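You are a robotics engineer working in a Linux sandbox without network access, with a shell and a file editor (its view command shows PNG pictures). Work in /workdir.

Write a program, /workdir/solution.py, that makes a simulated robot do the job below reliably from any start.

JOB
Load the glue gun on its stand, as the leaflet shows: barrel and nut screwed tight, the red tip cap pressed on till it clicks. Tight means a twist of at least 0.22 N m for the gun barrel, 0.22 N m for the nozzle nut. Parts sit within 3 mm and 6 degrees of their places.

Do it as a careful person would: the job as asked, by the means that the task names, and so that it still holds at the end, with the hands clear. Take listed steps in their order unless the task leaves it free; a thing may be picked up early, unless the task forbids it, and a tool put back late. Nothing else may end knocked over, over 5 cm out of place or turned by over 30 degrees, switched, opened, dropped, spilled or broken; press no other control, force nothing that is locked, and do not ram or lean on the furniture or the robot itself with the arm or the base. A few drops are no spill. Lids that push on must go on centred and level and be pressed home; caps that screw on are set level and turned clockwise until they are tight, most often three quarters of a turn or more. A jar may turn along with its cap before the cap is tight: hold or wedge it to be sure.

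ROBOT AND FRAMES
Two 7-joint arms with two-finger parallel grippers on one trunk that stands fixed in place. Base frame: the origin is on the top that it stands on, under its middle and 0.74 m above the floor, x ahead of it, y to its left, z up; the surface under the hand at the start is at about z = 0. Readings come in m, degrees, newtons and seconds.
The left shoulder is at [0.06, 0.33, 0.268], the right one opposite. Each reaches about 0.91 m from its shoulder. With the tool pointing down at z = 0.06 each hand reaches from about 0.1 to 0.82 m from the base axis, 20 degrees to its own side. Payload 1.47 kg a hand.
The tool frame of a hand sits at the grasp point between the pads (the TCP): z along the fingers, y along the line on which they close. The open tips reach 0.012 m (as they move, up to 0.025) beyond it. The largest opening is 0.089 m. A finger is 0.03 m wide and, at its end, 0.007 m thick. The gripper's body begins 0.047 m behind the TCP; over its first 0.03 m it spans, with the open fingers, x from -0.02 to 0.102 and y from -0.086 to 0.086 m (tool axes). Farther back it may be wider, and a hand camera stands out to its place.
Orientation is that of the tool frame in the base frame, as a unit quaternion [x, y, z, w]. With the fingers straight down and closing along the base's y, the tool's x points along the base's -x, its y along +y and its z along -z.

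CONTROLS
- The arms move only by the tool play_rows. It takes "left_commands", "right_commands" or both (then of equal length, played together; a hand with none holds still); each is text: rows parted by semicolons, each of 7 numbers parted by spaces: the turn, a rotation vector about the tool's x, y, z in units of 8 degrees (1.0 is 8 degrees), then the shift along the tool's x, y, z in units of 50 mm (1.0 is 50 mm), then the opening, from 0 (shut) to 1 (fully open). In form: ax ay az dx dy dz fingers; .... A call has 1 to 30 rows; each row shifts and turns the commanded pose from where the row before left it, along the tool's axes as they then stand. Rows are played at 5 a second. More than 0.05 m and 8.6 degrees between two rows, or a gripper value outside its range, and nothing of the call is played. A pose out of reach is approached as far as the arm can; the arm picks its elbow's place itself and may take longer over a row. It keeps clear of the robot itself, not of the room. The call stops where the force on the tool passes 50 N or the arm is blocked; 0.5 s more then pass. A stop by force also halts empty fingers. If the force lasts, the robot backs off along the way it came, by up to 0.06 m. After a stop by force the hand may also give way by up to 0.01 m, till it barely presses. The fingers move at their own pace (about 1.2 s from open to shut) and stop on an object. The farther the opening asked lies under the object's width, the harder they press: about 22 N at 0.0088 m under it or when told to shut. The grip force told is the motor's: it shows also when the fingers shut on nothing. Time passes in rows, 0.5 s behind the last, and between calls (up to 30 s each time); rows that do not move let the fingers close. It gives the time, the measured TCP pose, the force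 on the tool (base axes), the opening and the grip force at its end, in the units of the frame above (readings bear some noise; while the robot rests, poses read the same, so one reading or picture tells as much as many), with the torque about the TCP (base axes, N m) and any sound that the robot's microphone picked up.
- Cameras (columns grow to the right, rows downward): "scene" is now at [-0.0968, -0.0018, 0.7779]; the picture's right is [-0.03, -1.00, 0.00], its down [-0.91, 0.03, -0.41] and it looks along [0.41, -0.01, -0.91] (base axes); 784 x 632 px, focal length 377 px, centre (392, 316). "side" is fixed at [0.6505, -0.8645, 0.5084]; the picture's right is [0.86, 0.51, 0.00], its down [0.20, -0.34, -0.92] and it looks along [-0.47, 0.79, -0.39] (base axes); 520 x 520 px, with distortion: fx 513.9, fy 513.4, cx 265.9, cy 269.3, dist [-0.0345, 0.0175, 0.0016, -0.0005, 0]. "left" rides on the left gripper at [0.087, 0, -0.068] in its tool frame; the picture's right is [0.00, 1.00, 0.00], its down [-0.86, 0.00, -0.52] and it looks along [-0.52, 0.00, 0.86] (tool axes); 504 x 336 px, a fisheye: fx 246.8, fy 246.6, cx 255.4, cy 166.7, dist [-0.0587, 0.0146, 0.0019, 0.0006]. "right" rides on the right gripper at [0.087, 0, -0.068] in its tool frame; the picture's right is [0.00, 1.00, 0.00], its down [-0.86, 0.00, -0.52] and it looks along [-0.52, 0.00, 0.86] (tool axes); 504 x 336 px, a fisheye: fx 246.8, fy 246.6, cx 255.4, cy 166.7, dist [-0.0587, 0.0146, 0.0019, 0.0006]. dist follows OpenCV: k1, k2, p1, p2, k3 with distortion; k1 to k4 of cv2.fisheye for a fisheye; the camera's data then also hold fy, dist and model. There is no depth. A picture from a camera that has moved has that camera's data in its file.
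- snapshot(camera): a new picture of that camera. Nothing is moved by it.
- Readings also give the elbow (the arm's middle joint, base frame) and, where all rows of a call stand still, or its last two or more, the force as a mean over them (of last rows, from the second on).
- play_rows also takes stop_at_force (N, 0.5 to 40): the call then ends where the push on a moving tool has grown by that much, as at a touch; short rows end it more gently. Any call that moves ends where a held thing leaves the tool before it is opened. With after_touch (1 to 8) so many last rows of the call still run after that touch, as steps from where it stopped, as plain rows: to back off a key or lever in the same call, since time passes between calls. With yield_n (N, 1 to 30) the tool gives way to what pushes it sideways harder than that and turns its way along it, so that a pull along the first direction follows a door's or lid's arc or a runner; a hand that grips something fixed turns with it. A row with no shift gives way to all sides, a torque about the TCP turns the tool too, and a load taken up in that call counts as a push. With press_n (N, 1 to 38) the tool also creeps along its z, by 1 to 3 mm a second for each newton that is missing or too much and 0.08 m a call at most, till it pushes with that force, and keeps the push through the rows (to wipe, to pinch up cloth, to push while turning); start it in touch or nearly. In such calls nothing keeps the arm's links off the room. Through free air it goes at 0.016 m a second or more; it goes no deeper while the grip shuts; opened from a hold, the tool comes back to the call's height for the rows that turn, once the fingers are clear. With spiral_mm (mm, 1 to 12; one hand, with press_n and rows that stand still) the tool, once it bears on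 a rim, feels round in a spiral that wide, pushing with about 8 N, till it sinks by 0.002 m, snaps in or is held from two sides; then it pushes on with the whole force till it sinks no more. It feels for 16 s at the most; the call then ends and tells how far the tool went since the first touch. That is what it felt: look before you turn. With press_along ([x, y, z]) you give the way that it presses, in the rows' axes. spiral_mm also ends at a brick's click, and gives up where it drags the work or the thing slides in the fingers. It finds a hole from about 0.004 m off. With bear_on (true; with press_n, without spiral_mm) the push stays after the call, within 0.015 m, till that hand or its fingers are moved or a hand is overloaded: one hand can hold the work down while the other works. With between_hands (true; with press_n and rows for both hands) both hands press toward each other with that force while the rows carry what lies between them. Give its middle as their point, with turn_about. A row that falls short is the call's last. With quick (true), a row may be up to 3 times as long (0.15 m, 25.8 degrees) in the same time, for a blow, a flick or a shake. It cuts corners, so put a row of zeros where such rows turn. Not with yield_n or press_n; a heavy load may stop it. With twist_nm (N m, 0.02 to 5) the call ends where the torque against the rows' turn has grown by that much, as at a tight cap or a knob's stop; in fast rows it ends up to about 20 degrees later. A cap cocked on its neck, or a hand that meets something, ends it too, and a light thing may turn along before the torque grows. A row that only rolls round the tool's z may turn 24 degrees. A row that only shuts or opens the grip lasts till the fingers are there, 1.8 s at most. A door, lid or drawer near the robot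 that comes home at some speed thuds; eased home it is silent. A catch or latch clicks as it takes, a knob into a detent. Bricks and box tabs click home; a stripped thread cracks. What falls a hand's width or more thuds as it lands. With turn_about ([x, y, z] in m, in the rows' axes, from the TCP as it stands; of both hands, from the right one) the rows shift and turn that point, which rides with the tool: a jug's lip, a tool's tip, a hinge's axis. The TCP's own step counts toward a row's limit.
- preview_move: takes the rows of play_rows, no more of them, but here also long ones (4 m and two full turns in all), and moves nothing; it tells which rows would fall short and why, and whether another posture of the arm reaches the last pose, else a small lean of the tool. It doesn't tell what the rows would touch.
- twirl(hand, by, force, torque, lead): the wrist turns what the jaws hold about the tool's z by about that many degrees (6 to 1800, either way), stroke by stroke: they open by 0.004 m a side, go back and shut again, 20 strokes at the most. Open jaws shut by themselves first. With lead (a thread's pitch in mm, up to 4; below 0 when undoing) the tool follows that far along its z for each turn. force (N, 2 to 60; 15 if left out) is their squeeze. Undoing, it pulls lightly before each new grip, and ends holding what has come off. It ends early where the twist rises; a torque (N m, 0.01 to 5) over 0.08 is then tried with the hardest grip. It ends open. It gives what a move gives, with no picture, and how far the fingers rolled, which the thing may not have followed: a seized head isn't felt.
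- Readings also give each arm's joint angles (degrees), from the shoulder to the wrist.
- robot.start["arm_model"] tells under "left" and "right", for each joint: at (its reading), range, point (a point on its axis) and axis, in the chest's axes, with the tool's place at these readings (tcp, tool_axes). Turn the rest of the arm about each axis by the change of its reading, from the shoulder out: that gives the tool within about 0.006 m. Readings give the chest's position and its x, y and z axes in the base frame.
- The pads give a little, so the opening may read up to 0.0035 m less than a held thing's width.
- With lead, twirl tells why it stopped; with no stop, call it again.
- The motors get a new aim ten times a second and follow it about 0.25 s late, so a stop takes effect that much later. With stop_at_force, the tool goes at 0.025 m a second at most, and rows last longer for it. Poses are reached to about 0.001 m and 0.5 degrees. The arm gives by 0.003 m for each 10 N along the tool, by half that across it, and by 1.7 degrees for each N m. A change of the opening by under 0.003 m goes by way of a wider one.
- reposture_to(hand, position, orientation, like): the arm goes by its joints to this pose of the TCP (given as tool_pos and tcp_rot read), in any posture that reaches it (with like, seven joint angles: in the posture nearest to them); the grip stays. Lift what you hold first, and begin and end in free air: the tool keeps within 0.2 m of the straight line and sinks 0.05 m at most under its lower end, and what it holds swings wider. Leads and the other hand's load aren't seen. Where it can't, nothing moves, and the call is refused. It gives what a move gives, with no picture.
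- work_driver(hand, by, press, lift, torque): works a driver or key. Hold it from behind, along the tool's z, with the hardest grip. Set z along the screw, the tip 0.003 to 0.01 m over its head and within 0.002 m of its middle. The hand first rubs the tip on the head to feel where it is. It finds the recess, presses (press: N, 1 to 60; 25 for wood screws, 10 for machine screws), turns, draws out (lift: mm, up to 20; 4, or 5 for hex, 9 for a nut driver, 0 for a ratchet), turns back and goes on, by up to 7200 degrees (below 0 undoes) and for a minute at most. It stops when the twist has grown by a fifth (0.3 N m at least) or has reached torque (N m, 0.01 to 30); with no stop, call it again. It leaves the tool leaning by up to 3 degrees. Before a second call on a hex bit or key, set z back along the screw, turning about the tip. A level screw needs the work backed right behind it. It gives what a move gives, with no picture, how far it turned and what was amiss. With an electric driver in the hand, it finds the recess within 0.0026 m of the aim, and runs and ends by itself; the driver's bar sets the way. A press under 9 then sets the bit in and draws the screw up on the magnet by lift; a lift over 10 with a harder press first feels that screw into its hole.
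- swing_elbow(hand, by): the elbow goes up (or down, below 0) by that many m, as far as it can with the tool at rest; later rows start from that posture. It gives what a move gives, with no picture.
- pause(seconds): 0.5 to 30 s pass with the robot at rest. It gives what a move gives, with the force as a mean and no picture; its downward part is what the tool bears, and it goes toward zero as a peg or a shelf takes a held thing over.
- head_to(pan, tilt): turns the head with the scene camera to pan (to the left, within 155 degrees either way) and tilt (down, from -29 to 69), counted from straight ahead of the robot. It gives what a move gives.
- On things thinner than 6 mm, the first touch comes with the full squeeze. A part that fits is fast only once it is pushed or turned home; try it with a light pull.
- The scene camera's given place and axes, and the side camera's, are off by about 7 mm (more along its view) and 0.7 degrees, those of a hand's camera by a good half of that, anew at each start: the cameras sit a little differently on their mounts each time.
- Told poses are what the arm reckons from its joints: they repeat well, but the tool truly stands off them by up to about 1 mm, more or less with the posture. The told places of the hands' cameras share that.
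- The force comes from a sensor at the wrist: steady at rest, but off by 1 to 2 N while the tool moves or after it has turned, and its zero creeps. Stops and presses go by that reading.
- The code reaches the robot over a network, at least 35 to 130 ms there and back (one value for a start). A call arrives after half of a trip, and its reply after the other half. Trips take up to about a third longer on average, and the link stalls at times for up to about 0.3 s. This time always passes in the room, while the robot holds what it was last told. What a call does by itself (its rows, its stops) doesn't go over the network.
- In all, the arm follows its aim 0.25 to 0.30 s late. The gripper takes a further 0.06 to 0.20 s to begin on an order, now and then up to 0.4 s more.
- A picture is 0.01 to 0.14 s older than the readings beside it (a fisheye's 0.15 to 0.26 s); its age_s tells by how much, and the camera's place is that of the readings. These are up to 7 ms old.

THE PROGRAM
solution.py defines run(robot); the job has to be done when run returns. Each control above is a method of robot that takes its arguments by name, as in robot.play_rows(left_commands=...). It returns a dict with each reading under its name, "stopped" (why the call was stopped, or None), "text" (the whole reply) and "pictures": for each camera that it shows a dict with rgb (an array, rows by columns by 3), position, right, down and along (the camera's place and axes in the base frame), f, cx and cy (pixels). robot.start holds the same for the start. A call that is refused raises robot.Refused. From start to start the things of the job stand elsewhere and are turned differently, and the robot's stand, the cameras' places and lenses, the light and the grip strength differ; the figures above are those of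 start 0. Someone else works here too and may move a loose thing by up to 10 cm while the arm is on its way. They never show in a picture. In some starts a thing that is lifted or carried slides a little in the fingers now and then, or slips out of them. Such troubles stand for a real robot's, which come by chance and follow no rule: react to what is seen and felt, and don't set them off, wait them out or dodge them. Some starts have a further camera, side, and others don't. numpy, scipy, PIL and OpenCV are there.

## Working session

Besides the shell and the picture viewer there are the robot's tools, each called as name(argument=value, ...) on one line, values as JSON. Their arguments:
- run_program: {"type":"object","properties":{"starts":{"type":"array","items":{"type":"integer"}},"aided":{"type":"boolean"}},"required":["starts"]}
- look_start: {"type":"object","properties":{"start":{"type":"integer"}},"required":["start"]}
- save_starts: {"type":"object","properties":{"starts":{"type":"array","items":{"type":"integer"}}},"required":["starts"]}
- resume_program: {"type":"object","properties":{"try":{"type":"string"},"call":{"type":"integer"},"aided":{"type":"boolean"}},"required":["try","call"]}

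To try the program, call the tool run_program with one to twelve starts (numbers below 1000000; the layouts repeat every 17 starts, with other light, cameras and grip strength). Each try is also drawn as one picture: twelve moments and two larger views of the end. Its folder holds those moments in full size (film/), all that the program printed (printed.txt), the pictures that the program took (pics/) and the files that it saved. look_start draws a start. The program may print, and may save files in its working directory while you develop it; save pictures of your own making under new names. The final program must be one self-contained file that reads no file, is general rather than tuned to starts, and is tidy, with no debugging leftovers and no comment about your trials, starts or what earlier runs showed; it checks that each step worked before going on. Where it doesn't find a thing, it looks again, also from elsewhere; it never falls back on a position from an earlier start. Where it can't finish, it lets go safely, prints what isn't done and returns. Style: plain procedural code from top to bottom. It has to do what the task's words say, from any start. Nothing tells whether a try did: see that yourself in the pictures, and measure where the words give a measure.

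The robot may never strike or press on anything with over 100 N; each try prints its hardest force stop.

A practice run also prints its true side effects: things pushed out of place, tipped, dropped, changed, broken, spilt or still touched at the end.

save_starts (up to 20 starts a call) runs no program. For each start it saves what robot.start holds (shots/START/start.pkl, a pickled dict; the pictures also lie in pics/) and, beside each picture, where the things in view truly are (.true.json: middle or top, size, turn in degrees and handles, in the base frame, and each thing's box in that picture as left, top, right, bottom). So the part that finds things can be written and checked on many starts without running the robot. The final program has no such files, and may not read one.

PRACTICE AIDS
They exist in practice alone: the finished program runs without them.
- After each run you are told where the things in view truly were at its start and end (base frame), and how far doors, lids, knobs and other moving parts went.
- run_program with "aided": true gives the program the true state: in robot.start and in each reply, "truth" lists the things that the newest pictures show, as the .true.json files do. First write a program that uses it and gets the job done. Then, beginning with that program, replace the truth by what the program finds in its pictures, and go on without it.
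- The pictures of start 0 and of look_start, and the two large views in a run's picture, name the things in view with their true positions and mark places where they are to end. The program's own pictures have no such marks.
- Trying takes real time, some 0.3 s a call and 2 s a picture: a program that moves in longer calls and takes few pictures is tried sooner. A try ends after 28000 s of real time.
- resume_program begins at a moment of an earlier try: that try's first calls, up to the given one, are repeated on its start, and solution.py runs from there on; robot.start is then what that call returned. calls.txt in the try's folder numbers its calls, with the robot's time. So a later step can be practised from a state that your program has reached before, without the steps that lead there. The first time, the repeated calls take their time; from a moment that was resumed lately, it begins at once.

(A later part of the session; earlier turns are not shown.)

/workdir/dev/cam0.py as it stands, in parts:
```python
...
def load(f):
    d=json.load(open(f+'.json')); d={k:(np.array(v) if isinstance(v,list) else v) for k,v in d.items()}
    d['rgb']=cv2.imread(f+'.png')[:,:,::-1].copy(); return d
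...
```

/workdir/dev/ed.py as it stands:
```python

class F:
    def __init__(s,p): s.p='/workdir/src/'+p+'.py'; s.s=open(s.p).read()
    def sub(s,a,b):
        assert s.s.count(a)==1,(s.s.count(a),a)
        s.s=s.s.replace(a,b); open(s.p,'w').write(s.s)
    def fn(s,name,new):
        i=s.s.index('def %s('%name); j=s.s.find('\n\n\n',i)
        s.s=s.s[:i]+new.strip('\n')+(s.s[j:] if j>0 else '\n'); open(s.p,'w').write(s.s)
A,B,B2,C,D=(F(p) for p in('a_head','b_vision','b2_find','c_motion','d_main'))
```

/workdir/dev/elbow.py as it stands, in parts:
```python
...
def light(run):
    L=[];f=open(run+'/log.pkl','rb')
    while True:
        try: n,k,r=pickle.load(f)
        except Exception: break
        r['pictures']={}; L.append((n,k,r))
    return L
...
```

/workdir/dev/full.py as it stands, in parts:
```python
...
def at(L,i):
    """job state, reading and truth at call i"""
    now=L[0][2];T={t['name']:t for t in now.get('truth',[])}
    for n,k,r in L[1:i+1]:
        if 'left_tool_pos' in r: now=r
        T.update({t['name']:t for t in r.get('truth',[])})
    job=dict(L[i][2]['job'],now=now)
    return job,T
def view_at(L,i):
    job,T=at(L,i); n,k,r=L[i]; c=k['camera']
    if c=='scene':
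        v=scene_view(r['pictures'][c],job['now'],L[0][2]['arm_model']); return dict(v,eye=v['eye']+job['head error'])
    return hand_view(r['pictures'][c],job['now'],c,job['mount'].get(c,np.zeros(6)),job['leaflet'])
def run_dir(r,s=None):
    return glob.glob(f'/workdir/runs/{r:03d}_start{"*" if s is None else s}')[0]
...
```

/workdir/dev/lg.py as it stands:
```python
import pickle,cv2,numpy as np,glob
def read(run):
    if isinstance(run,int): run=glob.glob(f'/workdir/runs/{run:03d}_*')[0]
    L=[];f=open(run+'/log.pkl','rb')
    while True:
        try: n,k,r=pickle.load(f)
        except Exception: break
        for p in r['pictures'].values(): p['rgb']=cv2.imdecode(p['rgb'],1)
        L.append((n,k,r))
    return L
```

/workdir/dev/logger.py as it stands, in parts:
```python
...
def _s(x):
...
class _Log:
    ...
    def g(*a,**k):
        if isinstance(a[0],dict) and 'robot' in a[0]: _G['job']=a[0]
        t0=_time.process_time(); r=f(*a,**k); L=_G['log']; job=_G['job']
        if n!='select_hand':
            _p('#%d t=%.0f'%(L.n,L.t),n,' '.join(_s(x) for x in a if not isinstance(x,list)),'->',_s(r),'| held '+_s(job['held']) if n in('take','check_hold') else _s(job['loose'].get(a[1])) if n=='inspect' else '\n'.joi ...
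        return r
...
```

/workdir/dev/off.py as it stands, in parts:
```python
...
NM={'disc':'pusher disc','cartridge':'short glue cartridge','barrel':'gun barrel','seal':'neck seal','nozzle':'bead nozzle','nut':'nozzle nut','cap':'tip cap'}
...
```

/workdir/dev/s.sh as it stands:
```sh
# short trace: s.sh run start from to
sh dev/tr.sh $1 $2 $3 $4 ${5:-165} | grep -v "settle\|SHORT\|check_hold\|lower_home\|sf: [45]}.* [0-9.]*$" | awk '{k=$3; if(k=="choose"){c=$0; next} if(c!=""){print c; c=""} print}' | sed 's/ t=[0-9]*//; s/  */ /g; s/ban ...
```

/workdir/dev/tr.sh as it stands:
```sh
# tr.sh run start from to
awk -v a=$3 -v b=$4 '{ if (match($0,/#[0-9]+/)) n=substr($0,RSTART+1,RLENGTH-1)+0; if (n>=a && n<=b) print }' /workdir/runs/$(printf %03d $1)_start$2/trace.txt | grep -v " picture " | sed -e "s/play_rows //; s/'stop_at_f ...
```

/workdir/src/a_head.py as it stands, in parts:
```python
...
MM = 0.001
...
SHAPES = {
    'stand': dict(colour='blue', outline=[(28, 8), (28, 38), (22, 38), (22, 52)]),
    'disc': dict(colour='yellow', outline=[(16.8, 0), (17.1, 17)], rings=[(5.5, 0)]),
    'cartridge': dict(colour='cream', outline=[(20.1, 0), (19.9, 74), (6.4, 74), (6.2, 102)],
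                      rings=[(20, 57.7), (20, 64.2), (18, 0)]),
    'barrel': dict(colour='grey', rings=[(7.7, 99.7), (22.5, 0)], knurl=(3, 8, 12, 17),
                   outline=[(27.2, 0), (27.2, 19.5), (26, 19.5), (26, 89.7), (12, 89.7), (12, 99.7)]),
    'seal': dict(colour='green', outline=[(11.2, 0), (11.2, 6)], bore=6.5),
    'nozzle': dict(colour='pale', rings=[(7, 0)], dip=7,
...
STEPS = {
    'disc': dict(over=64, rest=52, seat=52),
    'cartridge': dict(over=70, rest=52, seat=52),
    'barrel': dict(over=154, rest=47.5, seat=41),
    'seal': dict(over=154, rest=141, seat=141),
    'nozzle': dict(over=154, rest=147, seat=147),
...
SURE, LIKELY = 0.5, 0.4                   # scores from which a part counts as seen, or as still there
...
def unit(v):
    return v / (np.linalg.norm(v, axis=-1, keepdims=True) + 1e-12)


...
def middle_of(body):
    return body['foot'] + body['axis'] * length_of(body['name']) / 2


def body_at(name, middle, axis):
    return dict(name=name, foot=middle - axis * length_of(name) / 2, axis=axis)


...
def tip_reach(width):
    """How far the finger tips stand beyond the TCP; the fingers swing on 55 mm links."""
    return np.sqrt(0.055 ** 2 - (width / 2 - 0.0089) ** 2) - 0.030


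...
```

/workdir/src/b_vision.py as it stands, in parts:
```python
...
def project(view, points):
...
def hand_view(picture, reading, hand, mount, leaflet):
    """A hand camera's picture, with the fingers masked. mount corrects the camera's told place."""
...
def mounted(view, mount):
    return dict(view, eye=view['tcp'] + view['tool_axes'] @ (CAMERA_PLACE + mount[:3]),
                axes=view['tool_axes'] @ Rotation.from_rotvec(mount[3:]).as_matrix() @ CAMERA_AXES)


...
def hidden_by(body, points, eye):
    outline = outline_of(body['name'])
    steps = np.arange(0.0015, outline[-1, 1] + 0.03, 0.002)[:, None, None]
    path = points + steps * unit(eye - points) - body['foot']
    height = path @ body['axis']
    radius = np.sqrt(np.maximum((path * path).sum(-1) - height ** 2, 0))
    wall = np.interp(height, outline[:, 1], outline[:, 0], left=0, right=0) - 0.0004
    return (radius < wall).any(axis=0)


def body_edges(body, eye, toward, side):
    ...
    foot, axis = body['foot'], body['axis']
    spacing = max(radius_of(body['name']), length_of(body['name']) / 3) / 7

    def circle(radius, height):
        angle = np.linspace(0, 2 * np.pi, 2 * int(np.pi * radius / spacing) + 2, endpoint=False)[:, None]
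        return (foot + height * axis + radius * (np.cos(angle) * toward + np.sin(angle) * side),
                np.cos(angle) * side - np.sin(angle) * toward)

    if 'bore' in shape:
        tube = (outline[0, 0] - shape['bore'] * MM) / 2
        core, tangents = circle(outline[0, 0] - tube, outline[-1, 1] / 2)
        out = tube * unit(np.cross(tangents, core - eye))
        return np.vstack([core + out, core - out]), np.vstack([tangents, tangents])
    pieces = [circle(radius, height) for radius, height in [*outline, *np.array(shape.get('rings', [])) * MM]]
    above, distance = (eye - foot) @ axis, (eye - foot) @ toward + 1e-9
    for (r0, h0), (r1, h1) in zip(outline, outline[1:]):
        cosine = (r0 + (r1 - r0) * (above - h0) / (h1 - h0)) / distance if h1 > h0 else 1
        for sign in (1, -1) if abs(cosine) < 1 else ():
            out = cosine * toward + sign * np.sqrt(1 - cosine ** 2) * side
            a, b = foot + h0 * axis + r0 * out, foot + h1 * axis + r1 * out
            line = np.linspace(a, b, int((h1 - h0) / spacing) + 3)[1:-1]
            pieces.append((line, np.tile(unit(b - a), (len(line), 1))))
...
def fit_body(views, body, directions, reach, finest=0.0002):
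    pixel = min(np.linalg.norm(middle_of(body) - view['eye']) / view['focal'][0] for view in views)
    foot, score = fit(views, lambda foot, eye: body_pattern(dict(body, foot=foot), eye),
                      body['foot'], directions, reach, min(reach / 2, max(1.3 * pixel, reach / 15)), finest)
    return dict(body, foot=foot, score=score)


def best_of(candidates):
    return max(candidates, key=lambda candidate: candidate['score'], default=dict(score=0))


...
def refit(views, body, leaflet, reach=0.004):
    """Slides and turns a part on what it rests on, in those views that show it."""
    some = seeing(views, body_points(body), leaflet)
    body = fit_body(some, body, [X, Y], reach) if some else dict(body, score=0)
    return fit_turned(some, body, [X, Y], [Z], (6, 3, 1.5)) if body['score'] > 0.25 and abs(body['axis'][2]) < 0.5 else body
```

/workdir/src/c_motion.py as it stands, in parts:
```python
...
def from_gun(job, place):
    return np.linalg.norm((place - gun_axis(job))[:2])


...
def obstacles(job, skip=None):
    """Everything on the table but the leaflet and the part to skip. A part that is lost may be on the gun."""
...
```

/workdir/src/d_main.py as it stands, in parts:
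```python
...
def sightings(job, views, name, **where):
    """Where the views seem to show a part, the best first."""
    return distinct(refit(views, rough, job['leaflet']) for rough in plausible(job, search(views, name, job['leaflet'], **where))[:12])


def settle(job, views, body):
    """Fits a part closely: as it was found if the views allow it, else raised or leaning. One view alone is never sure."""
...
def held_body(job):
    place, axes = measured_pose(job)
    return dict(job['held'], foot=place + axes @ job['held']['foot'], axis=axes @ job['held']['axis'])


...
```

```bash
cd /workdir && cat > dev/events.py <<'E'
import sys,glob,re
for run in sys.argv[1:]:
  for d in sorted(glob.glob('/workdir/runs/%03d_*'%int(run))):
    out=[];ev=[]
    for l in open(d+'/trace.txt'):
        w=l.split()
        if not w or not w[0].startswith('#'):
            if 'DROPPED' in l: ev.append('DROP')
            continue
        n=w[0][1:]
        if l.startswith(' '):
            if 'left the' in l or 'leaves' in l or 'slip' in l or 'no longer' in l: ev.append('SLIP@'+n)
            elif 'blocked' in l or 'limit' in l and 'short' not in l: ev.append('BLOCK@'+n)
            if 'thud' in l: ev.append('thud@'+n)
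            if 'spiral' in l: ev.append('spiral')
            if 'OUT OF REACH' in l and 'swing' not in l: ev.append('OOR@'+n)
            continue
        f=w[2]
        if f=='take': ev.append('T' if '-> True' in l else 'miss@'+n)
        elif f=='put_down': ev.append('put')
        elif f=='locate': ev.append('locate@'+n)
        elif f in('check_hold','lower_home','screw_tight') and '-> False' in l: ev.append(f+'!@'+n)
        elif f=='height_on_gun' and ('None' in l or abs(float(w[w.index('->')+1]))>0.0015): ev.append('h=%s'%w[w.index('->')+1])
        elif f=='do_step':
            if ev!=['T']: out.append(w[3]+': '+' '.join(ev))
            ev=[]
    print(d[-12:],' | '.join(out),('UNFINISHED '+' '.join(ev)) if ev else '')
E
python3 dev/events.py 22 23
```

```text
/022_start35 disc: T spiral | barrel: miss@89 T spiral | seal: T spiral | cap: T spiral 
/022_start41 disc: T put T | nozzle: T spiral h=0.001823 
/022_start46 disc: T spiral | barrel: miss@85 T | seal: miss@144 T spiral spiral spiral | nozzle: T spiral | cap: T put T 
/022_start47 disc: T spiral | cartridge: T spiral | barrel: T spiral | seal: T SLIP@121 T put T spiral 
/022_start50 barrel: T put T | seal: T spiral spiral spiral spiral lower_home!@153 SLIP@157 put T | nozzle: T spiral | nut: T put T SLIP@253 T | cap: T spiral 
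/022_start66  UNFINISHED T put miss@143 miss@174 miss@198 miss@222 miss@245 miss@269 miss@292 miss@316 miss@339
023_start102 cartridge: T h=-0.001775 | barrel: T put T | seal: T put miss@176 T 
023_start104 cartridge: T put T | barrel: T h=0.002559 | seal: T spiral spiral spiral spiral lower_home!@152 put T spiral spiral spiral spiral lower_home!@196 put T spiral h=0.001689 | nozzle: T spiral | nut: T h=0.001694 
023_start105 disc: T spiral 
023_start106 disc: T spiral | cartridge: T SLIP@70 T | seal: T spiral spiral spiral spiral | nozzle: T spiral spiral spiral spiral lower_home!@184 put T | cap: T spiral 
023_start107 disc: locate@215 T | cartridge: T spiral | seal: T spiral h=-0.002757 | cap: T put T 
023_start108 disc: T h=-0.001513 | barrel: T h=-0.001506 | nozzle: T h=-0.001585 | nut: T put T 
023_start110 seal: T spiral 
023_start111 cartridge: T spiral | barrel: miss@85 T | seal: T spiral spiral spiral spiral lower_home!@155 put T | nut: T spiral | cap: T spiral 
023_start112 disc: T spiral | seal: T spiral spiral spiral spiral lower_home!@129 put T | nozzle: T put T 
023_start113 disc: T spiral | cartridge: T spiral | barrel: T spiral | seal: T spiral | nozzle: T spiral | nut: T put T 
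023_start116 disc: locate@47 T put T | cartridge: T put T | barrel: T h=0.001838 | seal: T spiral spiral spiral spiral | nozzle: T put T put T 
023_start117 disc: locate@53 T spiral | barrel: T spiral | seal: T put T spiral | nozzle: T spiral | nut: T put T 
```

```bash
cd /workdir && sh dev/s.sh 23 107 30 216 130 | grep -v swing | head -30; sh dev/s.sh 23 116 30 47 130; sh dev/s.sh 23 117 30 53 130; sh dev/s.sh 23 104 135 153;  sh dev/s.sh 23 104 178 197
```

```text
#49 inspect nozzle [524 104 6] -> False None cpu 19
#52 inspect nozzle [-80 -60 6] -> False
#63 inspect nozzle [-72 -508 6] -> False None cpu 18
#76 inspect nozzle [-77 -259 6] -> False None cpu 32
#102 inspect nozzle [120 -56 33] -> False
#112 inspect nozzle [-74 -375 6] -> False None cpu 22
#124 inspect nozzle [210 330 0] -> False None cpu 11
#136 inspect nozzle [210 -330 0] -> False None cpu 14
#156 inspect nozzle [275 -42 14] False -> False None cpu 45
#156 inspect nozzle [250 0 0] -> False None cpu 87
#176 inspect nozzle [276 -111 14] False -> False None cpu 46
#176 inspect nozzle [250 -180 0] -> False None cpu 82
#195 inspect nozzle [362 -43 14] False -> False None cpu 44
#195 inspect nozzle [420 0 0] -> False None cpu 79
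#215 inspect nozzle [470 -244 33] False -> True {nozzle [470 -244 0] score:0.9381}
#215 inspect nozzle [420 -180 0] -> True {nozzle [470 -244 0] score:0.9381} cpu 17
#215 locate nozzle view -> None cpu 408
#215 survey ->
{[518 -87 0] yaw:-93 score:0.09304}
{[397 -280 0] yaw:-90 score:0.7395}
{left:{[317 -80 0] yaw:269.8} right:{[317 -80 0] yaw:269.7}}
{left:[3 -3 -3 -1 -1 3] right:[1 2 3 -6 -4 -0]}
{disc [114 -76 0] score:0.987}
{cap [261 -402 0] score:0.7963}
{nut [451 -9 0] score:1.084}
{seal [396 -253 24] score:0.808}
{cartridge [214 -37 0] score:1.073}
{barrel [385 206 0] score:0.6943}
{nozzle [470 -244 0] score:0.9381} cpu 421
#47 inspect nozzle [155 -66 6] -> True {nozzle [182 -86 10] axis:[-808 576 -121] score:1.025} cpu 40
#47 locate nozzle view -> None cpu 71
#47 survey ->
{[436 20 0] yaw:-47 score:0.2045}
{[478 -200 0] yaw:-45 score:0.6862}
{left:{[281 -114 0] yaw:314.9} right:{[280 -114 0] yaw:314.4}}
{left:[4 0 -3 -4 -4 -0] right:[-1 -1 -1 -2 -0 2]}
{disc [157 196 0] score:0.8687}
{cap [468 -286 0] score:0.8267}
{nut [402 -76 0] score:1.093}
{seal [472 -199 12] score:0.6826}
{cartridge [186 -228 0] score:1.001}
{barrel [210 29 0] score:0.6386}
{nozzle [182 -86 10] axis:[-808 576 -121] score:1.025} cpu 86
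#44 inspect barrel [-219 -88 27] -> False
#53 inspect barrel [145 38 49] -> True {barrel [148 38 0] score:0.9432} cpu 14
#53 locate barrel view -> None cpu 67
#53 survey ->
{[434 36 0] yaw:-45 score:0.2055}
{[479 -199 0] yaw:-45 score:0.684}
{left:{[281 -114 0] yaw:314.9} right:{[281 -114 0] yaw:314.6}}
{left:[-4 -1 -0 -11 -9 1] right:[-0 3 -2 -3 -0 -1]}
{disc [416 -51 0] score:1.135}
{cap [528 -347 0] score:0.7461}
{nut [159 -173 0] score:1.091}
{seal [496 -218 17] axis:[-500 0 866] score:0.7371}
{cartridge [315 42 0] score:1.05}
{nozzle [416 -250 0] score:0.8225}
{barrel [148 38 0] score:0.9432} cpu 86
#140 take seal -> True | held {seal [7 0 25] axis:[5 -0 -1000] score:1.03}
#141 choose -> <right [276 -118 167] roll 0 pitch 0 cost 0 room 87 >
 #144 {sf: 3} [276 -117 184] F [0.0, 0.1, 0] w 0.0211 27.7
 #145 {sf: 3} [276 -117 180] F [0.2, 0.0, 0] w 0.0211 28 6 (right hand): TOUCH
 #146 {'press_n': 3, 'spiral_mm': 4} [276 -118 170] F [0.0, 0.2, 1] w 0.0211 28 10 (right hand): it sank and bears again, or is held from two sid
 #147 {sf: 3} [276 -118 170] F [-0.3, 0.1, 0] w 0.0211 28 2 (right hand): TOUCH
 #148 {'press_n': 3, 'spiral_mm': 4} [274 -117 170] F [1.0, -0.5, 0] w 0.0211 28 10 (right hand): it sank and bears again, or is held from two si
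 #149 {sf: 3} [274 -117 170] F [0.4, 0.0, 0] w 0.0211 27 2 (right hand): TOUCH
 #150 {'press_n': 3, 'spiral_mm': 4} [275 -116 170] F [0.2, -0.8, 1] w 0.0211 27 10 (right hand): it sank and bears again, or is held from two si
 #151 {sf: 12} [275 -116 170] F [-0.4, -0.4, 0] w 0.0211 27 7 (right hand): TOUCH
 #152 {'press_n': 12, 'spiral_mm': 4} [277 -118 169] F [-1.3, 1.0, 0] w 0.0211 27 10 (right hand): it sank and bears again, or is held from two s
 #153 {sf: 20} [275 -119 205] F [-0.1, -0.2, 0] w 0.0211 28.4
#178 choose -> <right [341 -323 28] roll -1 pitch 0 cost 3 room 54 w21 p7>
#184 take seal -> True | held {seal [0 0 25] axis:[6 0 -1000] score:1.238}
#185 choose -> <right [280 -114 167] roll 0 pitch 0 cost 0 room 82 >
 #188 {sf: 3} [279 -114 182] F [-0.1, 0.2, -0] w 0.0211 27.7
 #189 {sf: 3} [280 -113 180] F [0.2, 0.2, 0] w 0.0211 27 6 (right hand): TOUCH
 #190 {'press_n': 3, 'spiral_mm': 4} [280 -114 169] F [0.5, 0.6, 0] w 0.0211 27 10 (right hand): it sank and bears again, or is held from two sid
 #191 {sf: 3} [280 -114 169] F [0.3, 0.1, 0] w 0.0211 28 2 (right hand): TOUCH
 #192 {'press_n': 3, 'spiral_mm': 4} [280 -112 169] F [0.0, -0.5, 1] w 0.0211 27 10 (right hand): it sank and bears again, or is held from two si
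 #193 {sf: 3} [280 -112 169] F [-0.4, -0.3, 0] w 0.0211 27 3 (right hand): TOUCH
 #194 {'press_n': 3, 'spiral_mm': 4} [281 -113 169] F [-0.8, 0.4, 0] w 0.0211 27 10 (right hand): it sank and bears again, or is held from two si
 #195 {sf: 12} [281 -113 169] F [-0.5, 0.0, 0] w 0.0211 27 7 (right hand): TOUCH
 #196 {'press_n': 12, 'spiral_mm': 4} [279 -113 168] F [-0.1, -0.4, 1] w 0.0211 27 10 (right hand): it sank and bears again, or is held from two 
 #197 {sf: 20} [279 -113 205] F [0.3, -0.2, -0] w 0.0211 28.2
```

```bash
cd /workdir && cat dev/inserts.py dev/elbow.py | head -50
```

```text
import sys
_a=sys.argv[1:]; sys.argv=sys.argv[:1]
exec(open('/workdir/dev/elbow.py').read())
name=_a[0]
for run in _a[1:]:
    L=light(run)
    for i,(n,k,r) in enumerate(L):
        if i and 'left_tool_pos' in r and r['job']['held'] and r['job']['held']['name']==name and (k.get('stop_at_force') in (4,8) or 'press_n' in k):
            job=dict(r['job'],now=r); T={t['name']:t for t in r.get('truth',[])}; h=job['hand']
            t=T.get(NM[name]); c=T.get(NM['cartridge']); p,a=measured_pose(job)
            print(run[5:],i,h[0],{x[:5]:y for x,y in k.items() if 'comm' not in x},'est',((held_body(job)['foot']-gun_axis(job))*1000).round(1),'F',r[h+'_wrist_force'],'x',a[:2,0].round(1),'true',t and (np.array(t['centre'])*1000).round(),t and t['tilt'],c and (np.array(c['centre'][:2])*1000).round(),c and c['tilt'])
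exec(open('/workdir/dev/full.py').read())
import pickle
def light(run):
    L=[];f=open(run+'/log.pkl','rb')
    while True:
        try: n,k,r=pickle.load(f)
        except Exception: break
        r['pictures']={}; L.append((n,k,r))
    return L
def el(L,a,b):
  for i,(n,k,r) in enumerate(L):
    if a<=i<=b and 'left_elbow' in r and i and r['job']['hand']:
        h=r['job']['hand']; lf=L[-1][2]['job']['leaflet']; e=np.array(r[h+'_elbow']); p=np.array(r[h+'_tool_pos'])
        an=np.array(angles_of(Rotation.from_quat(r[h+'_tcp_rot']).as_matrix())); an[0]=wrap(an[0]-easy_yaw(h,p))
        print(i,n[:4],h[0],(p*1000).round(),an.round(),'J',np.round(r[h+'_joint angles']),'elbow',(e*1000).round(),'depth %.0f'%((e-lf['foot'])@turn(Z,lf['yaw'])[:,1]*1000))
if __name__=='__main__' and len(sys.argv)>4:
    el(light(run_dir(int(sys.argv[1]),int(sys.argv[2]))),int(sys.argv[3]),int(sys.argv[4]))
```

```bash
cd /workdir && export OMP_NUM_THREADS=1 && cat > dev/catches.py <<'E'
import sys
_a=sys.argv[1:]; sys.argv=sys.argv[:1]
exec(open('/workdir/dev/elbow.py').read())
R={n:[] for n in STEPS}
for run in sorted(sum([glob.glob('/workdir/runs/%03d_*'%int(a)) for a in _a],[])):
    L=light(run); cur={n:[] for n in STEPS}
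    for i,(n,k,r) in enumerate(L):
        if i and 'left_tool_pos' in r and r.get('job') and r['job']['held'] and (k.get('stop_at_force') in (3,12) and r['stopped'] or 'press_n' in k or n=='twirl'):
            job=dict(r['job'],now=r); b=held_body(job); name=b['name']
            if from_gun(job,b['foot'])<0.01: cur[name].append(('t' if 'stop_at_force' in k else 's' if 'spiral_mm' in k else 'w' if n=='twirl' else 'p')+'%.1f'%(b['foot'][2]*1000-STEPS[name]['rest']))
    H={}
    for l in open(run+'/trace.txt'):
        w=l.split()
        if 'height_on_gun' in w: H[w[3]]=w[5] if w[5]=='None' else '%.1f'%(float(w[5])*1000)
    for n in STEPS: R[n].append(run.split('start')[1]+': '+' '.join(cur[n][:9])+' h'+H.get(n,''))
for n in STEPS: print(n); print('  '+' | '.join(R[n]))
E
timeout 550 python3 dev/catches.py 22 23
```

```text
disc
  35: t6.5 s0.2 h-1.2 | 41: t-0.2 h-1.2 | 46: t4.1 s0.2 h-0.5 | 47: t10.1 s-0.3 h-0.4 | 50: t0.3 h-0.4 | 66: t0.2 h-1.0 | 102: t-0.2 h-0.1 | 104: t0.5 h0.3 | 105: t9.7 s0.0 h-0.8 | 106: t10.0 s0.2 h-0.9 | 107: t-0.3 h-0.8 | 108: t-0.3 h-1.5 | 110: t0.2 h0.5 | 111: t-0.1 h0.5 | 112: t7.9 s0.1 h-0.6 | 113: t10.7 s0.0 h-0.9 | 116: t0.4 h-0.4 | 117: t10.7 s0.2 h-0.9
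cartridge
  35: t-0.0 h0.8 | 41: t0.4 h0.9 | 46: t0.1 h-0.2 | 47: t16.2 s0.5 h-0.5 | 50: t0.1 h-0.3 | 66: t0.3 h0.9 | 102: t-0.1 h-1.8 | 104: t1.9 h-0.4 | 105: t0.3 h1.3 | 106: t0.3 h0.5 | 107: t15.4 s-0.2 h0.5 | 108: t0.3 h-1.0 | 110: t0.6 h-0.5 | 111: t15.8 s-0.2 h0.5 | 112: t-0.1 h0.1 | 113: t15.5 s0.1 h-0.2 | 116: t-0.1 h0.7 | 117: t0.1 h1.2
barrel
  35: t2.8 s0.0 w-3.5 w-4.6 w-4.4 h0.7 | 41: t-0.2 w-4.7 w-5.5 w-5.5 h1.3 | 46: t-0.4 w-4.4 w-5.0 w-4.9 h-0.0 | 47: t3.1 s1.1 w-2.1 w-3.0 w-3.1 h1.4 | 50: t-0.3 w-3.8 w-5.1 w-5.1 h-0.2 | 66: t-0.3 w-5.3 w-6.2 w-6.2 h0.3 | 102: t1.7 w-1.0 w-2.4 w-2.7 h-0.2 | 104: t0.1 w-2.8 w-3.2 w-3.2 h2.6 | 105: t0.1 w-4.2 w-4.6 w-4.6 h-0.1 | 106: t0.9 w-0.6 w-1.9 w-2.0 h-0.1 | 107: t0.2 w-4.0 w-4.5 w-4.4 h0.2 | 108: t0.0 w-3.7 w-3.8 w-3.9 h-1.5 | 110: t-0.4 w-5.2 w-5.3 w-5.3 h-0.4 | 111: t-0.5 w-5.2 w-6.3 w-6.3 h-0.8 | 112: t-0.3 w-4.7 w-5.4 w-5.4 h-0.4 | 113: t18.0 s-0.4 w-6.6 w-7.8 w-7.9 h-0.6 | 116: t-0.2 w-4.8 w-6.2 w-6.6 h1.8 | 117: t2.9 s-0.1 w-5.3 w-5.6 w-5.7 h-0.9
seal
  35: t13.1 s1.7 h0.2 | 41: t1.9 h0.4 | 46: t7.0 s3.8 t3.6 s2.3 t2.3 s1.4 h0.8 | 47: t10.1 s-0.0 h-0.2 | 50: t14.0 s2.7 t2.7 s2.6 t2.7 s2.6 t2.6 s2.4 t-0.2 h-0.2 | 66:  h | 102: t-0.2 h-0.9 | 104: t13.9 s3.4 t3.4 s3.4 t3.4 s3.4 t3.4 s3.1 t13.2 h1.7 | 105: t1.8 h0.9 | 106: t12.9 s2.1 t2.1 s2.2 t2.2 s2.1 t2.1 s2.0 h0.0 | 107: t12.0 s1.4 h-2.8 | 108: t1.7 h-1.2 | 110: t10.3 s0.2 h-0.2 | 111: t13.7 s3.2 t3.2 s3.2 t3.2 s3.1 t3.0 s2.9 t0.1 h-1.1 | 112: t13.5 s2.6 t2.6 s2.7 t2.7 s2.7 t2.7 s2.4 t0.3 h0.3 | 113: t10.5 s0.2 h0.2 | 116: t12.8 s2.2 t2.2 s2.2 t2.2 s2.3 t2.1 s1.7 h1.2 | 117: t11.0 s0.5 h0.5
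nozzle
  35: t0.2 p0.2 h0.3 | 41: t4.0 s0.6 p0.4 h1.8 | 46: t5.3 s0.5 p0.3 h0.4 | 47: t-0.1 p0.2 h-0.8 | 50: t5.3 s0.4 p0.3 h0.3 | 66:  h | 102: t0.3 p0.2 h0.8 | 104: t7.8 s1.2 p1.2 h1.0 | 105: t0.2 p0.1 h1.1 | 106: t3.1 s3.0 t3.4 s3.2 t3.2 s3.4 t3.5 s2.8 t1.6 h-1.0 | 107: t0.2 p0.1 h-0.6 | 108: t1.9 p1.8 h-1.6 | 110: t0.4 p0.2 h0.9 | 111: t0.1 p0.0 h0.1 | 112: t0.5 p0.4 h0.4 | 113: t4.7 s0.2 p0.1 h0.8 | 116: t0.1 p-0.2 h0.1 | 117: t5.0 s0.6 p0.3 h0.7
nut
  35: t-0.7 w-1.6 w-1.6 w-1.6 h-0.7 | 41: t-0.8 w-1.3 w-1.6 w-2.0 h-0.5 | 46: t-0.9 w-0.4 w-1.0 w-1.0 h-0.1 | 47: t0.3 w-1.8 w-2.0 w-2.2 h0.5 | 50: t-2.0 w-1.9 w-1.9 w-2.0 h0.7 | 66:  h | 102: t1.2 w-1.3 w-1.5 w-1.5 h0.8 | 104: t-1.1 w-0.7 w0.3 w0.3 h1.7 | 105: t-0.1 w-2.3 w-2.5 w-2.7 h-0.6 | 106: t0.2 w-1.5 w-1.6 w-1.9 h-0.4 | 107: t0.3 w-1.4 w-1.5 w-1.5 h0.1 | 108: t-1.6 w-1.4 w-1.5 w-1.6 h-1.1 | 110: t-0.2 w-1.2 w-1.1 w-1.5 h0.2 | 111: t5.7 s1.7 w1.4 w1.4 w1.4 h-1.0 | 112: t0.6 w-1.1 w-0.3 w-0.4 h-0.6 | 113: t-0.5 w-1.6 w-1.6 w-1.9 h0.3 | 116: t-0.7 w-2.6 w-2.3 w-2.5 h-0.5 | 117: t-1.5 w-1.4 w-0.6 w-0.7 h-1.2
cap
  35: t6.9 s1.3 p0.3 h-0.3 | 41: t1.6 p0.3 h-0.1 | 46: t1.9 p-0.1 h0.5 | 47: t1.4 p0.1 h0.2 | 50: t8.6 s1.7 p0.4 h0.9 | 66:  h | 102: t1.2 p-4.9 h-0.3 | 104: t1.9 p0.7 h1.2 | 105: t1.6 p-0.1 h-0.0 | 106: t8.3 s1.5 p-0.3 h0.6 | 107: t1.4 p0.1 h-0.0 | 108: t1.1 p0.1 h-0.8 | 110: t1.5 p0.2 h0.8 | 111: t9.6 s1.8 p-1.0 h0.7 | 112: t1.6 p0.4 h-0.1 | 113: t1.7 p-0.5 h-0.1 | 116: t1.6 p-0.8 h0.1 | 117: t1.7 p0.4 h-0.3
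```

```bash
cd /workdir && export OMP_NUM_THREADS=1 && cat > /tmp/a.py <<'E'
exec(open('/workdir/dev/elbow.py').read())
for r_,s in ((23,104),(23,110),(23,111),(23,113),(23,106)):
    L=light(run_dir(r_,s)); out=[]
    for i,(n,k,r) in enumerate(L):
        if i and 'left_tool_pos' in r and r.get('job') and r['job']['step']=='seal' and r['job']['hand'] and r[r['job']['hand']+'_gripper_width']<0.025:
            T={t['name']:t for t in r.get('truth',[])}; t=T.get('neck seal'); h=r['job']['hand']
            if t: out.append('#%d z%.0f rel %.1f tilt %s w%.1f'%(i,t['centre'][2]*1000,(t['centre'][2]-r[h+'_tool_pos'][2])*1000,t['tilt'],r[h+'_gripper_width']*1000))
    print(s,' | '.join(out[:7]))
print(tip_reach(.0211))
E
timeout 500 python3 /tmp/a.py
```

```text
104 #139 z15 rel -25.3 tilt 1 w21.1 | #142 z178 rel -26.1 tilt 0 w21.1 | #144 z159 rel -25.3 tilt 0 w21.1 | #145 z155 rel -25.7 tilt 0 w21.1 | #146 z144 rel -26.2 tilt 0 w21.1 | #147 z144 rel -26.2 tilt 0 w21.1 | #148 z144 rel -26.2 tilt 0 w21.1
110 #113 z16 rel -22.2 tilt 2 w21.6 | #116 z183 rel -22.8 tilt 2 w21.6 | #118 z160 rel -22.8 tilt 2 w21.6 | #119 z155 rel -22.5 tilt 2 w21.6 | #120 z145 rel -22.5 tilt 2 w21.6
111 #142 z15 rel -25.5 tilt 0 w22.1 | #145 z179 rel -25.2 tilt 0 w22.1 | #147 z158 rel -25.2 tilt 0 w22.1 | #148 z155 rel -24.8 tilt 0 w22.1 | #149 z144 rel -25.3 tilt 0 w22.1 | #150 z144 rel -25.3 tilt 0 w22.1 | #151 z144 rel -25.3 tilt 0 w22.1
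113 #118 z16 rel -22.6 tilt 3 w21.7 | #121 z182 rel -22.8 tilt 3 w21.7 | #123 z162 rel -22.6 tilt 3 w21.7 | #124 z155 rel -23.1 tilt 3 w21.7 | #125 z145 rel -22.8 tilt 3 w21.7
106 #145 z27 rel -24.0 tilt 1 w22.1 | #148 z181 rel -23.7 tilt 1 w22.1 | #150 z159 rel -23.8 tilt 1 w22.1 | #151 z155 rel -24.2 tilt 1 w22.1 | #152 z144 rel -24.4 tilt 0 w22.1 | #153 z144 rel -24.4 tilt 0 w22.1 | #154 z144 rel -24.5 tilt 0 w22.1
0.024975244428742653
```

```bash
cd /workdir && export OMP_NUM_THREADS=1 && grep -n "settle" runs/023_start104/trace.txt | cut -c1-150 | head -12; sed -n '/^def draw/,/^def mont/p' dev/off.py; cat > /tmp/a.py <<'E'
exec(open('/workdir/dev/full.py').read())
ims=[];keep=[]
for r_,s in ((23,104),(23,111),(23,106),(23,117)):
  L=read(run_dir(r_,s))
  for i,(n,k,r) in enumerate(L):
    if n=='snapshot' and k['camera']!='scene' and r['job']['step']=='seal' and not r['job']['held']:
        job,T=at(L,i); t=T['neck seal']
        if job['now'][k['camera']+'_tool_pos'][2]<0.1 and len([1 for q in keep if q==s])<(6 if s==104 else 3):
            v=view_at(L,i); u=project(v,np.array(t['centre'])).astype(int); keep.append(s)
            c=np.clip(v['rgb'][max(u[1]-35,0):u[1]+35,max(u[0]-35,0):u[0]+35,::-1]*1.4,0,255).astype(np.uint8)
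            ims.append(cv2.resize(c,(280,280),interpolation=cv2.INTER_CUBIC))
while len(ims)%5: ims.append(ims[-1]*0)
cv2.imwrite('/tmp/m.png',np.vstack([np.hstack(ims[i:i+5]) for i in range(0,len(ims),5)]))
E
timeout 500 python3 /tmp/a.py
```

```text
53:#82 t=132 settle  {cartridge [341.8 -324.3 0.0] score:1.045} -> {cartridge [341.8 -324.3 0.0] score:1.045}  cpu 2
54:#82 t=132 settle  {cartridge [342.1 -324.2 102.0] axis:[-0.0 -0.0 -1000.0] score:0.5348} -> {cartridge [339.7 -323.7 78.8] axis:[52.3 0.0 -998.6] s
55:#82 t=132 settle  {cartridge [375.5 -312.5 20.1] axis:[-992.5 -121.9 0.0] score:0.259} -> {cartridge [375.5 -312.6 20.1] axis:[-992.5 -121.9 0.0] s
56:#82 t=132 settle  {cartridge [336.2 -290.1 20.1] axis:[275.6 -961.3 0.0] score:0.2564} -> {cartridge [336.2 -290.1 20.1] axis:[275.6 -961.3 0.0] sc
98:#133 t=312 settle  {seal [481.1 -207.2 12.0] score:1.198} -> {seal [482.2 -208.5 14.5] score:0.9101}  cpu 1
124:#167 t=385 settle  {seal [340.4 -322.1 0.0] score:1.078} -> {seal [340.4 -322.1 0.0] score:1.077}  cpu 1
125:#167 t=385 settle  {seal [343.4 -322.7 12.0] score:0.4403} -> {seal [340.4 -322.0 -1.3] score:1.042}  cpu 1
126:#167 t=385 settle  {seal [344.6 -321.9 11.2] axis:[991.4 130.5 0.0] score:0.3384} -> {seal [340.9 -322.1 5.3] axis:[840.1 9.3 542.3] score:0.52}  
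127:#167 t=385 settle  {seal [350.7 -321.3 11.2] axis:[-996.9 -78.5 0.0] score:0.3374} -> {seal [345.9 -322.0 8.7] axis:[-838.6 -19.1 -544.4] score:0.
133:#177 t=406 settle  {seal [340.9 -322.1 0.0] score:1.067} -> {seal [340.9 -323.1 1.8] score:1.051}  cpu 1
159:#211 t=492 settle  {seal [338.1 -322.1 0.0] score:1.1} -> {seal [338.1 -322.1 0.0] score:1.1}  cpu 1
160:#211 t=492 settle  {seal [341.4 -323.0 12.0] score:0.4559} -> {seal [338.1 -322.1 -0.7] score:1.05}  cpu 1
def draw(view,pats,sc=2,box=None):
    im=cv2.resize(view['rgb'].astype(np.uint8)[...,::-1],None,fx=sc,fy=sc,interpolation=cv2.INTER_CUBIC)
    for p in pats:
        P=p['points'] if isinstance(p,dict) else p
        for u in (project(view,P)+.5)*sc-.5: cv2.circle(im,tuple(int(round(a)) for a in u),1 if sc>2 else 0,(0,255,0),-1)
    if box is not None:
        c,h=box; u=((project(view,c[None])[0]+.5)*sc); im=cv2.getRectSubPix(im,(2*h*sc,2*h*sc),(round(float(u[0]))+.5,round(float(u[1]))+.5))
    return im
def mont(ims,cols,out='/tmp/m.png'):
```

View /tmp/m.png

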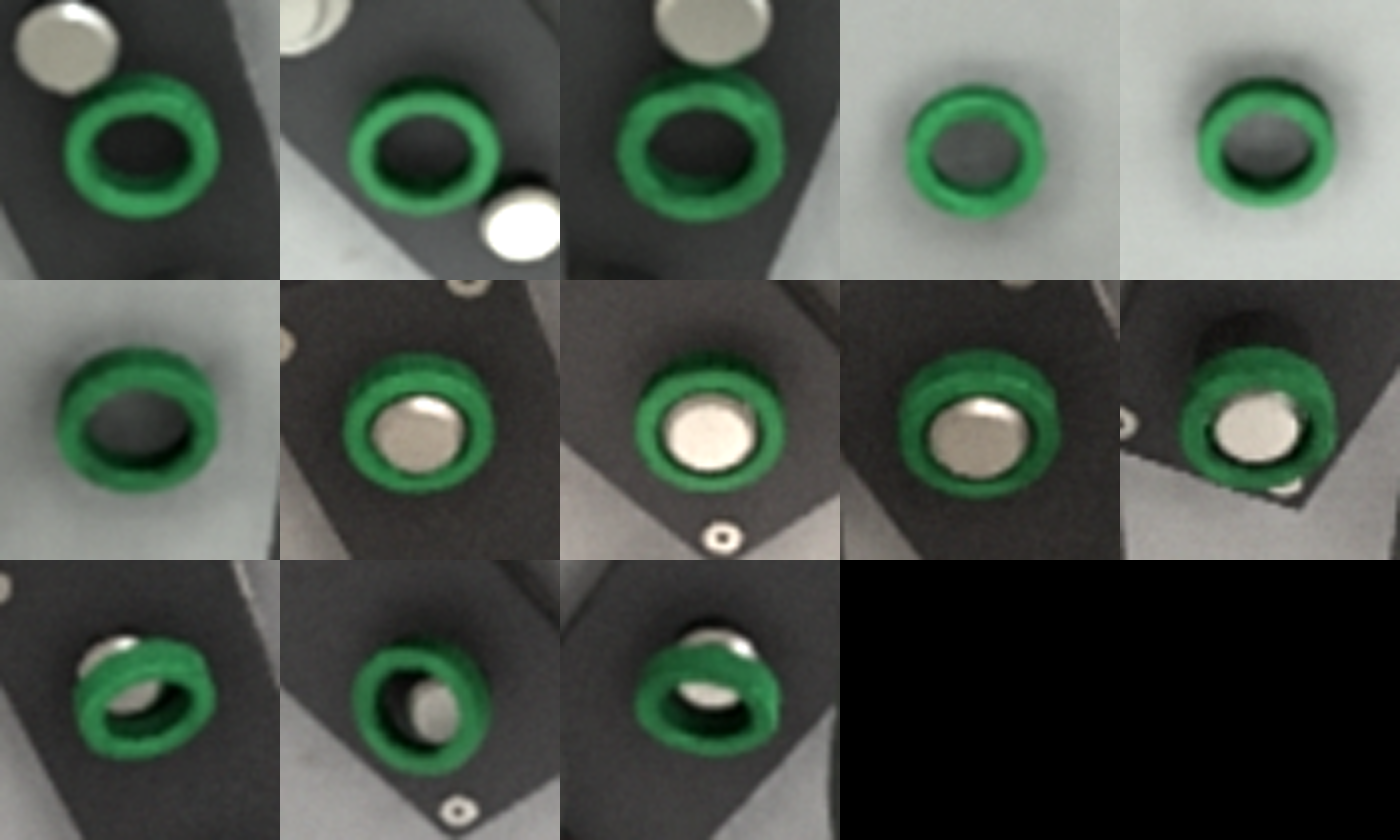

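```bash
cd /workdir && export OMP_NUM_THREADS=1 && cat > dev/mkseal.py <<'E'
exec(open('/workdir/dev/full.py').read())
out=[]
for run in sorted(glob.glob('/workdir/runs/02[23]_*')):
  L=read(run); V=[]
  for i,(n,k,r) in enumerate(L):
    if n=='snapshot' and k['camera']!='scene' and r['job']['step']=='seal' and not r['job']['held']:
        job,T=at(L,i); t=T['neck seal']
        if job['now'][k['camera']+'_tool_pos'][2]<0.14 and len(V)<2 and 'seal' in job['loose']:
            now={a:b for a,b in job['now'].items() if a not in('pictures','job')}
            V.append((r['pictures'][k['camera']],now,k['camera'],job['mount'][k['camera']],job['leaflet'])); J=dict(job,now=now); TT=t
  if len(V)==2: out.append((run.split('start')[1],V,J,TT))
pickle.dump(out,open('/workdir/dev/seal.pkl','wb')); print(len(out))
E
timeout 550 python3 dev/mkseal.py
cat > /tmp/e.py <<'E'
exec(open('/workdir/dev/ed.py').read())
A.sub("outline=[(11.2, 0), (11.2, 6)], bore=6.5)","outline=[(11, 0), (11, 6)], rings=[(7.3, 0), (7.3, 6)], bore=7.3)")
B.sub("""    if 'bore' in shape:
        tube = (outline[0, 0] - shape['bore'] * MM) / 2
        core, tangents = circle(outline[0, 0] - tube, outline[-1, 1] / 2)
        out = tube * unit(np.cross(tangents, core - eye))
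        return np.vstack([core + out, core - out]), np.vstack([tangents, tangents])
""","")
B.sub("    return (radius < wall).any(axis=0)","    return ((radius < wall) & (radius > 1.02 * SHAPES[body['name']].get('bore', 0) * MM)).any(axis=0)")
E
cp -r src /tmp/src_old; python3 /tmp/e.py
cat > /tmp/a.py <<'E'
exec(open('/workdir/dev/full.py').read())
D=pickle.load(open('/workdir/dev/seal.pkl','rb')); D=[(s,[hand_view(*v) for v in V],J,t) for s,V,J,t in D]
for ro,ri,h in [(11,7.3,6),(11.2,7.3,6),(10.8,7.3,6),(11,7,6),(11,7.6,6),(11,7.9,6),(11,7.3,5.4),(11,7.3,6.6)]:
    SHAPES['seal']=dict(colour='green',outline=[(ro,0),(ro,h)],rings=[(ri,0),(ri,h)],bore=ri); R=[]
    for s,V,J,t in D:
        if t['tilt']<5:
            b=fit_body(V,body_at('seal',np.array(t['centre']),Z),[X,Y,Z],0.004); R.append([b['score'],(middle_of(b)[2]-t['centre'][2])*1000])
    R=np.array(R); print(ro,ri,h,R.mean(0).round(3),R.std(0).round(2),R[:,1].round(1) if (ro,ri,h)==(11,7.3,6) else '')
E
timeout 500 python3 /tmp/a.py
```

```text
18
11 7.3 6 [0.93 0.12] [0.07 0.28] [ 0.1  0.2  0.3  0.5  0.1  0.2 -0.2 -0.1  0.  -0.4  0.1  0.6  0.5 -0.3  0.3]
11.2 7.3 6 [0.92 0.23] [0.07 0.31] 
10.8 7.3 6 [0.91 0.06] [0.07 0.28] 
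11 7 6 [0.93 0.07] [0.07 0.3 ] 
11 7.6 6 [0.93 0.05] [0.06 0.31] 
11 7.9 6 [ 0.92 -0.04] [0.05 0.38] 
11 7.3 5.4 [0.94 0.29] [0.08 0.32] 
11 7.3 6.6 [ 0.91 -0.08] [0.07 0.28] 
```

```bash
cd /workdir && export OMP_NUM_THREADS=1 && sed -i "s/radius > 1.02 \* SHAPES/radius > SHAPES/" src/b_vision.py && cat > /tmp/a.py <<'E'
exec(open('/workdir/dev/full.py').read())
D=pickle.load(open('/workdir/dev/seal.pkl','rb')); D=[(s,[dict(hand_view(*v),blocks=obstacles(J,'seal')) for v in V],J,t) for s,V,J,t in D]
for s,V,J,t in D:
    b=settle(J,V,J['loose']['seal']); print(s,_s(middle_of(b)-t['centre']),'%.0f'%np.degrees(np.arccos(abs(b['axis'][2]))),t['tilt'],'%.2f'%b['score'],end=' | ')
E
timeout 500 python3 /tmp/a.py &
cat > dev/mksurvey.py <<'E'
import sys
_a=sys.argv[1:]; sys.argv=sys.argv[:1]
exec(open('/workdir/dev/full.py').read())
os.makedirs('/workdir/dev/surveys',exist_ok=True)
for run in sorted(sum([glob.glob('/workdir/runs/%03d_*'%int(a)) for a in _a],[])):
    f=open(run+'/log.pkl','rb'); L=[]
    while True:
        try: x=pickle.load(f)
        except Exception: break
        if len(x[2].get('job',{}).get('mount',{}))==2: break
        L.append(x)
    else: continue
    if len(L)>10: pickle.dump((L,x[2]['job']),open('/workdir/dev/surveys/%s.pkl'%run.split('start')[1],'wb'))
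E
timeout 500 python3 dev/mksurvey.py 13 15 20 21 22 23; wait; ls dev/surveys | tr '\n' ' '; grep -n "def read" -A12 dev/off.py
```

```text
35 [-0.9 0.3 0.0] 0 0 0.84 | 41 [-0.5 0.2 0.0] 0 0 0.92 | 46 [-0.8 -0.5 0.3] 2 0 0.78 | 47 [0.1 -0.5 0.0] 0 0 0.84 | 50 [-0.1 0.0 0.0] 0 0 0.94 | 66 [0.3 -0.8 0.9] 27 24 0.88 | 102 [-1.1 -0.0 0.2] 38 39 0.90 | 104 [0.0 -0.0 0.0] 0 0 1.10 | 105 [-1.1 0.8 -0.2] 0 0 0.81 | 106 [0.1 0.2 0.0] 0 0 0.93 | 107 [-0.3 -0.6 0.0] 0 0 0.94 | 108 [-0.1 0.2 0.0] 0 0 0.91 | 110 [-0.3 -1.4 0.0] 0 0 1.08 | 111 [0.8 0.2 0.6] 0 0 0.84 | 112 [0.0 0.3 0.0] 0 0 0.86 | 113 [0.3 -0.3 0.0] 0 0 0.96 | 116 [0.1 -1.0 0.0] 0 0 0.87 | 117 [0.0 -0.7 -0.7] 20 24 0.86 | 0.pkl 10.pkl 102.pkl 104.pkl 105.pkl 106.pkl 107.pkl 108.pkl 11.pkl 110.pkl 111.pkl 112.pkl 113.pkl 116.pkl 117.pkl 14.pkl 18.pkl 19.pkl 2.pkl 31.pkl 35.pkl 4.pkl 41.pkl 46.pkl 47.pkl 5.pkl 50.pkl 6.pkl 66.pkl 8.pkl 9.pkl 
```

```bash
cd /workdir && export OMP_NUM_THREADS=1 && grep -rn "def read" -A9 dev/*.py | head -14; cat > dev/t_survey.py <<'E'
import sys
_a=sys.argv[1:]; sys.argv=sys.argv[:1]
exec(open('/workdir/dev/full.py').read())
def load_survey(s):
    L,job=pickle.load(open(f'/workdir/dev/surveys/{s}.pkl','rb')); views=[]; job=dict(job,tried=[],step=None)
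    for i,(n,k,r) in enumerate(L):
        if n=='snapshot':
            c=k['camera']; r['pictures'][c]['rgb']=cv2.imdecode(r['pictures'][c]['rgb'],1); v=view_at(L,i)
            if c=='scene': ov=dict(v,eye=v['eye']+job['head error'])
            else: views.append(dict(mounted(v,job['mount'][c]),blocks=obstacles(dict(r['job'],step=None))))
    job['loose']={}
    return job,ov,views,at(L,len(L)-1)[1]
if _a:
  for s in _a:
    job,ov,views,T=load_survey(s); out=[]
    for name in ('disc', 'cap', 'nut', 'seal', 'cartridge', 'barrel', 'nozzle'):
        G=sightings(job,[ov],name); c=np.array(T[NM[name]]['centre'])
        rank=[(i,g['score']) for i,g in enumerate(G) if np.linalg.norm(middle_of(g)-c)<0.018][:1]
        best=best_of(refit(views,g,job['leaflet'],0.015) for g in G[:5])
        if best['score']>SURE: job['loose'][name]=best
        e=np.linalg.norm(middle_of(best)-c)*1000 if best['score'] else 999
        if e>3 or best['score']<0.62 or not rank or rank[0][0]>0: out.append('%s %s %.2f e%.0f'%(name,'r%d/%.2f'%rank[0] if rank else 'none',best['score'],e))
    print(s,' | '.join(out),flush=True)
E
timeout 560 python3 dev/t_survey.py 102 104 105 106 107 108 110 111 112 113 0 2 4 5 6 & timeout 560 python3 dev/t_survey.py 116 117 35 41 46 47 50 66 8 9 10 11 18 19 > /tmp/o2; wait; cat /tmp/o2
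```

```text
dev/lg.py:2:def read(run):
dev/lg.py-3-    if isinstance(run,int): run=glob.glob(f'/workdir/runs/{run:03d}_*')[0]
dev/lg.py-4-    L=[];f=open(run+'/log.pkl','rb')
dev/lg.py-5-    while True:
dev/lg.py-6-        try: n,k,r=pickle.load(f)
dev/lg.py-7-        except Exception: break
dev/lg.py-8-        for p in r['pictures'].values(): p['rgb']=cv2.imdecode(p['rgb'],1)
dev/lg.py-9-        L.append((n,k,r))
dev/lg.py-10-    return L
102 seal r0/0.55 0.56 e3
104 seal r0/0.83 0.56 e7
105 
106 barrel r0/0.78 0.52 e2 | nozzle r1/0.49 0.61 e1
107 seal r1/0.58 0.80 e2 | nozzle none 0.26 e362
108 
110 seal r0/0.89 0.54 e7 | cartridge r0/0.87 0.88 e5
111 
112 
113 nozzle r0/0.65 0.61 e1
0 seal r0/0.52 0.55 e2
2 seal r0/0.62 0.63 e7
4 seal r0/0.72 0.85 e30 | barrel r0/0.71 0.50 e2 | nozzle r0/0.67 0.60 e1
5 nozzle r0/0.56 0.55 e1
6 barrel r0/0.51 0.49 e1
116 seal r0/0.60 0.56 e4 | nozzle none 0.20 e178
117 barrel r0/0.70 0.50 e1 | nozzle r1/0.49 0.82 e1
35 nozzle r1/0.51 0.79 e2
41 barrel r0/0.63 0.58 e1
46 seal r0/0.87 0.56 e10 | barrel none 0.72 e1
47 
50 
66 seal r0/0.69 0.66 e6 | barrel r0/0.80 0.55 e1
8 seal r0/0.82 0.53 e6 | cartridge r0/0.76 0.82 e4
9 seal r0/0.84 0.68 e6 | nozzle r2/0.47 0.67 e1
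10 
11 
18 
19 
```

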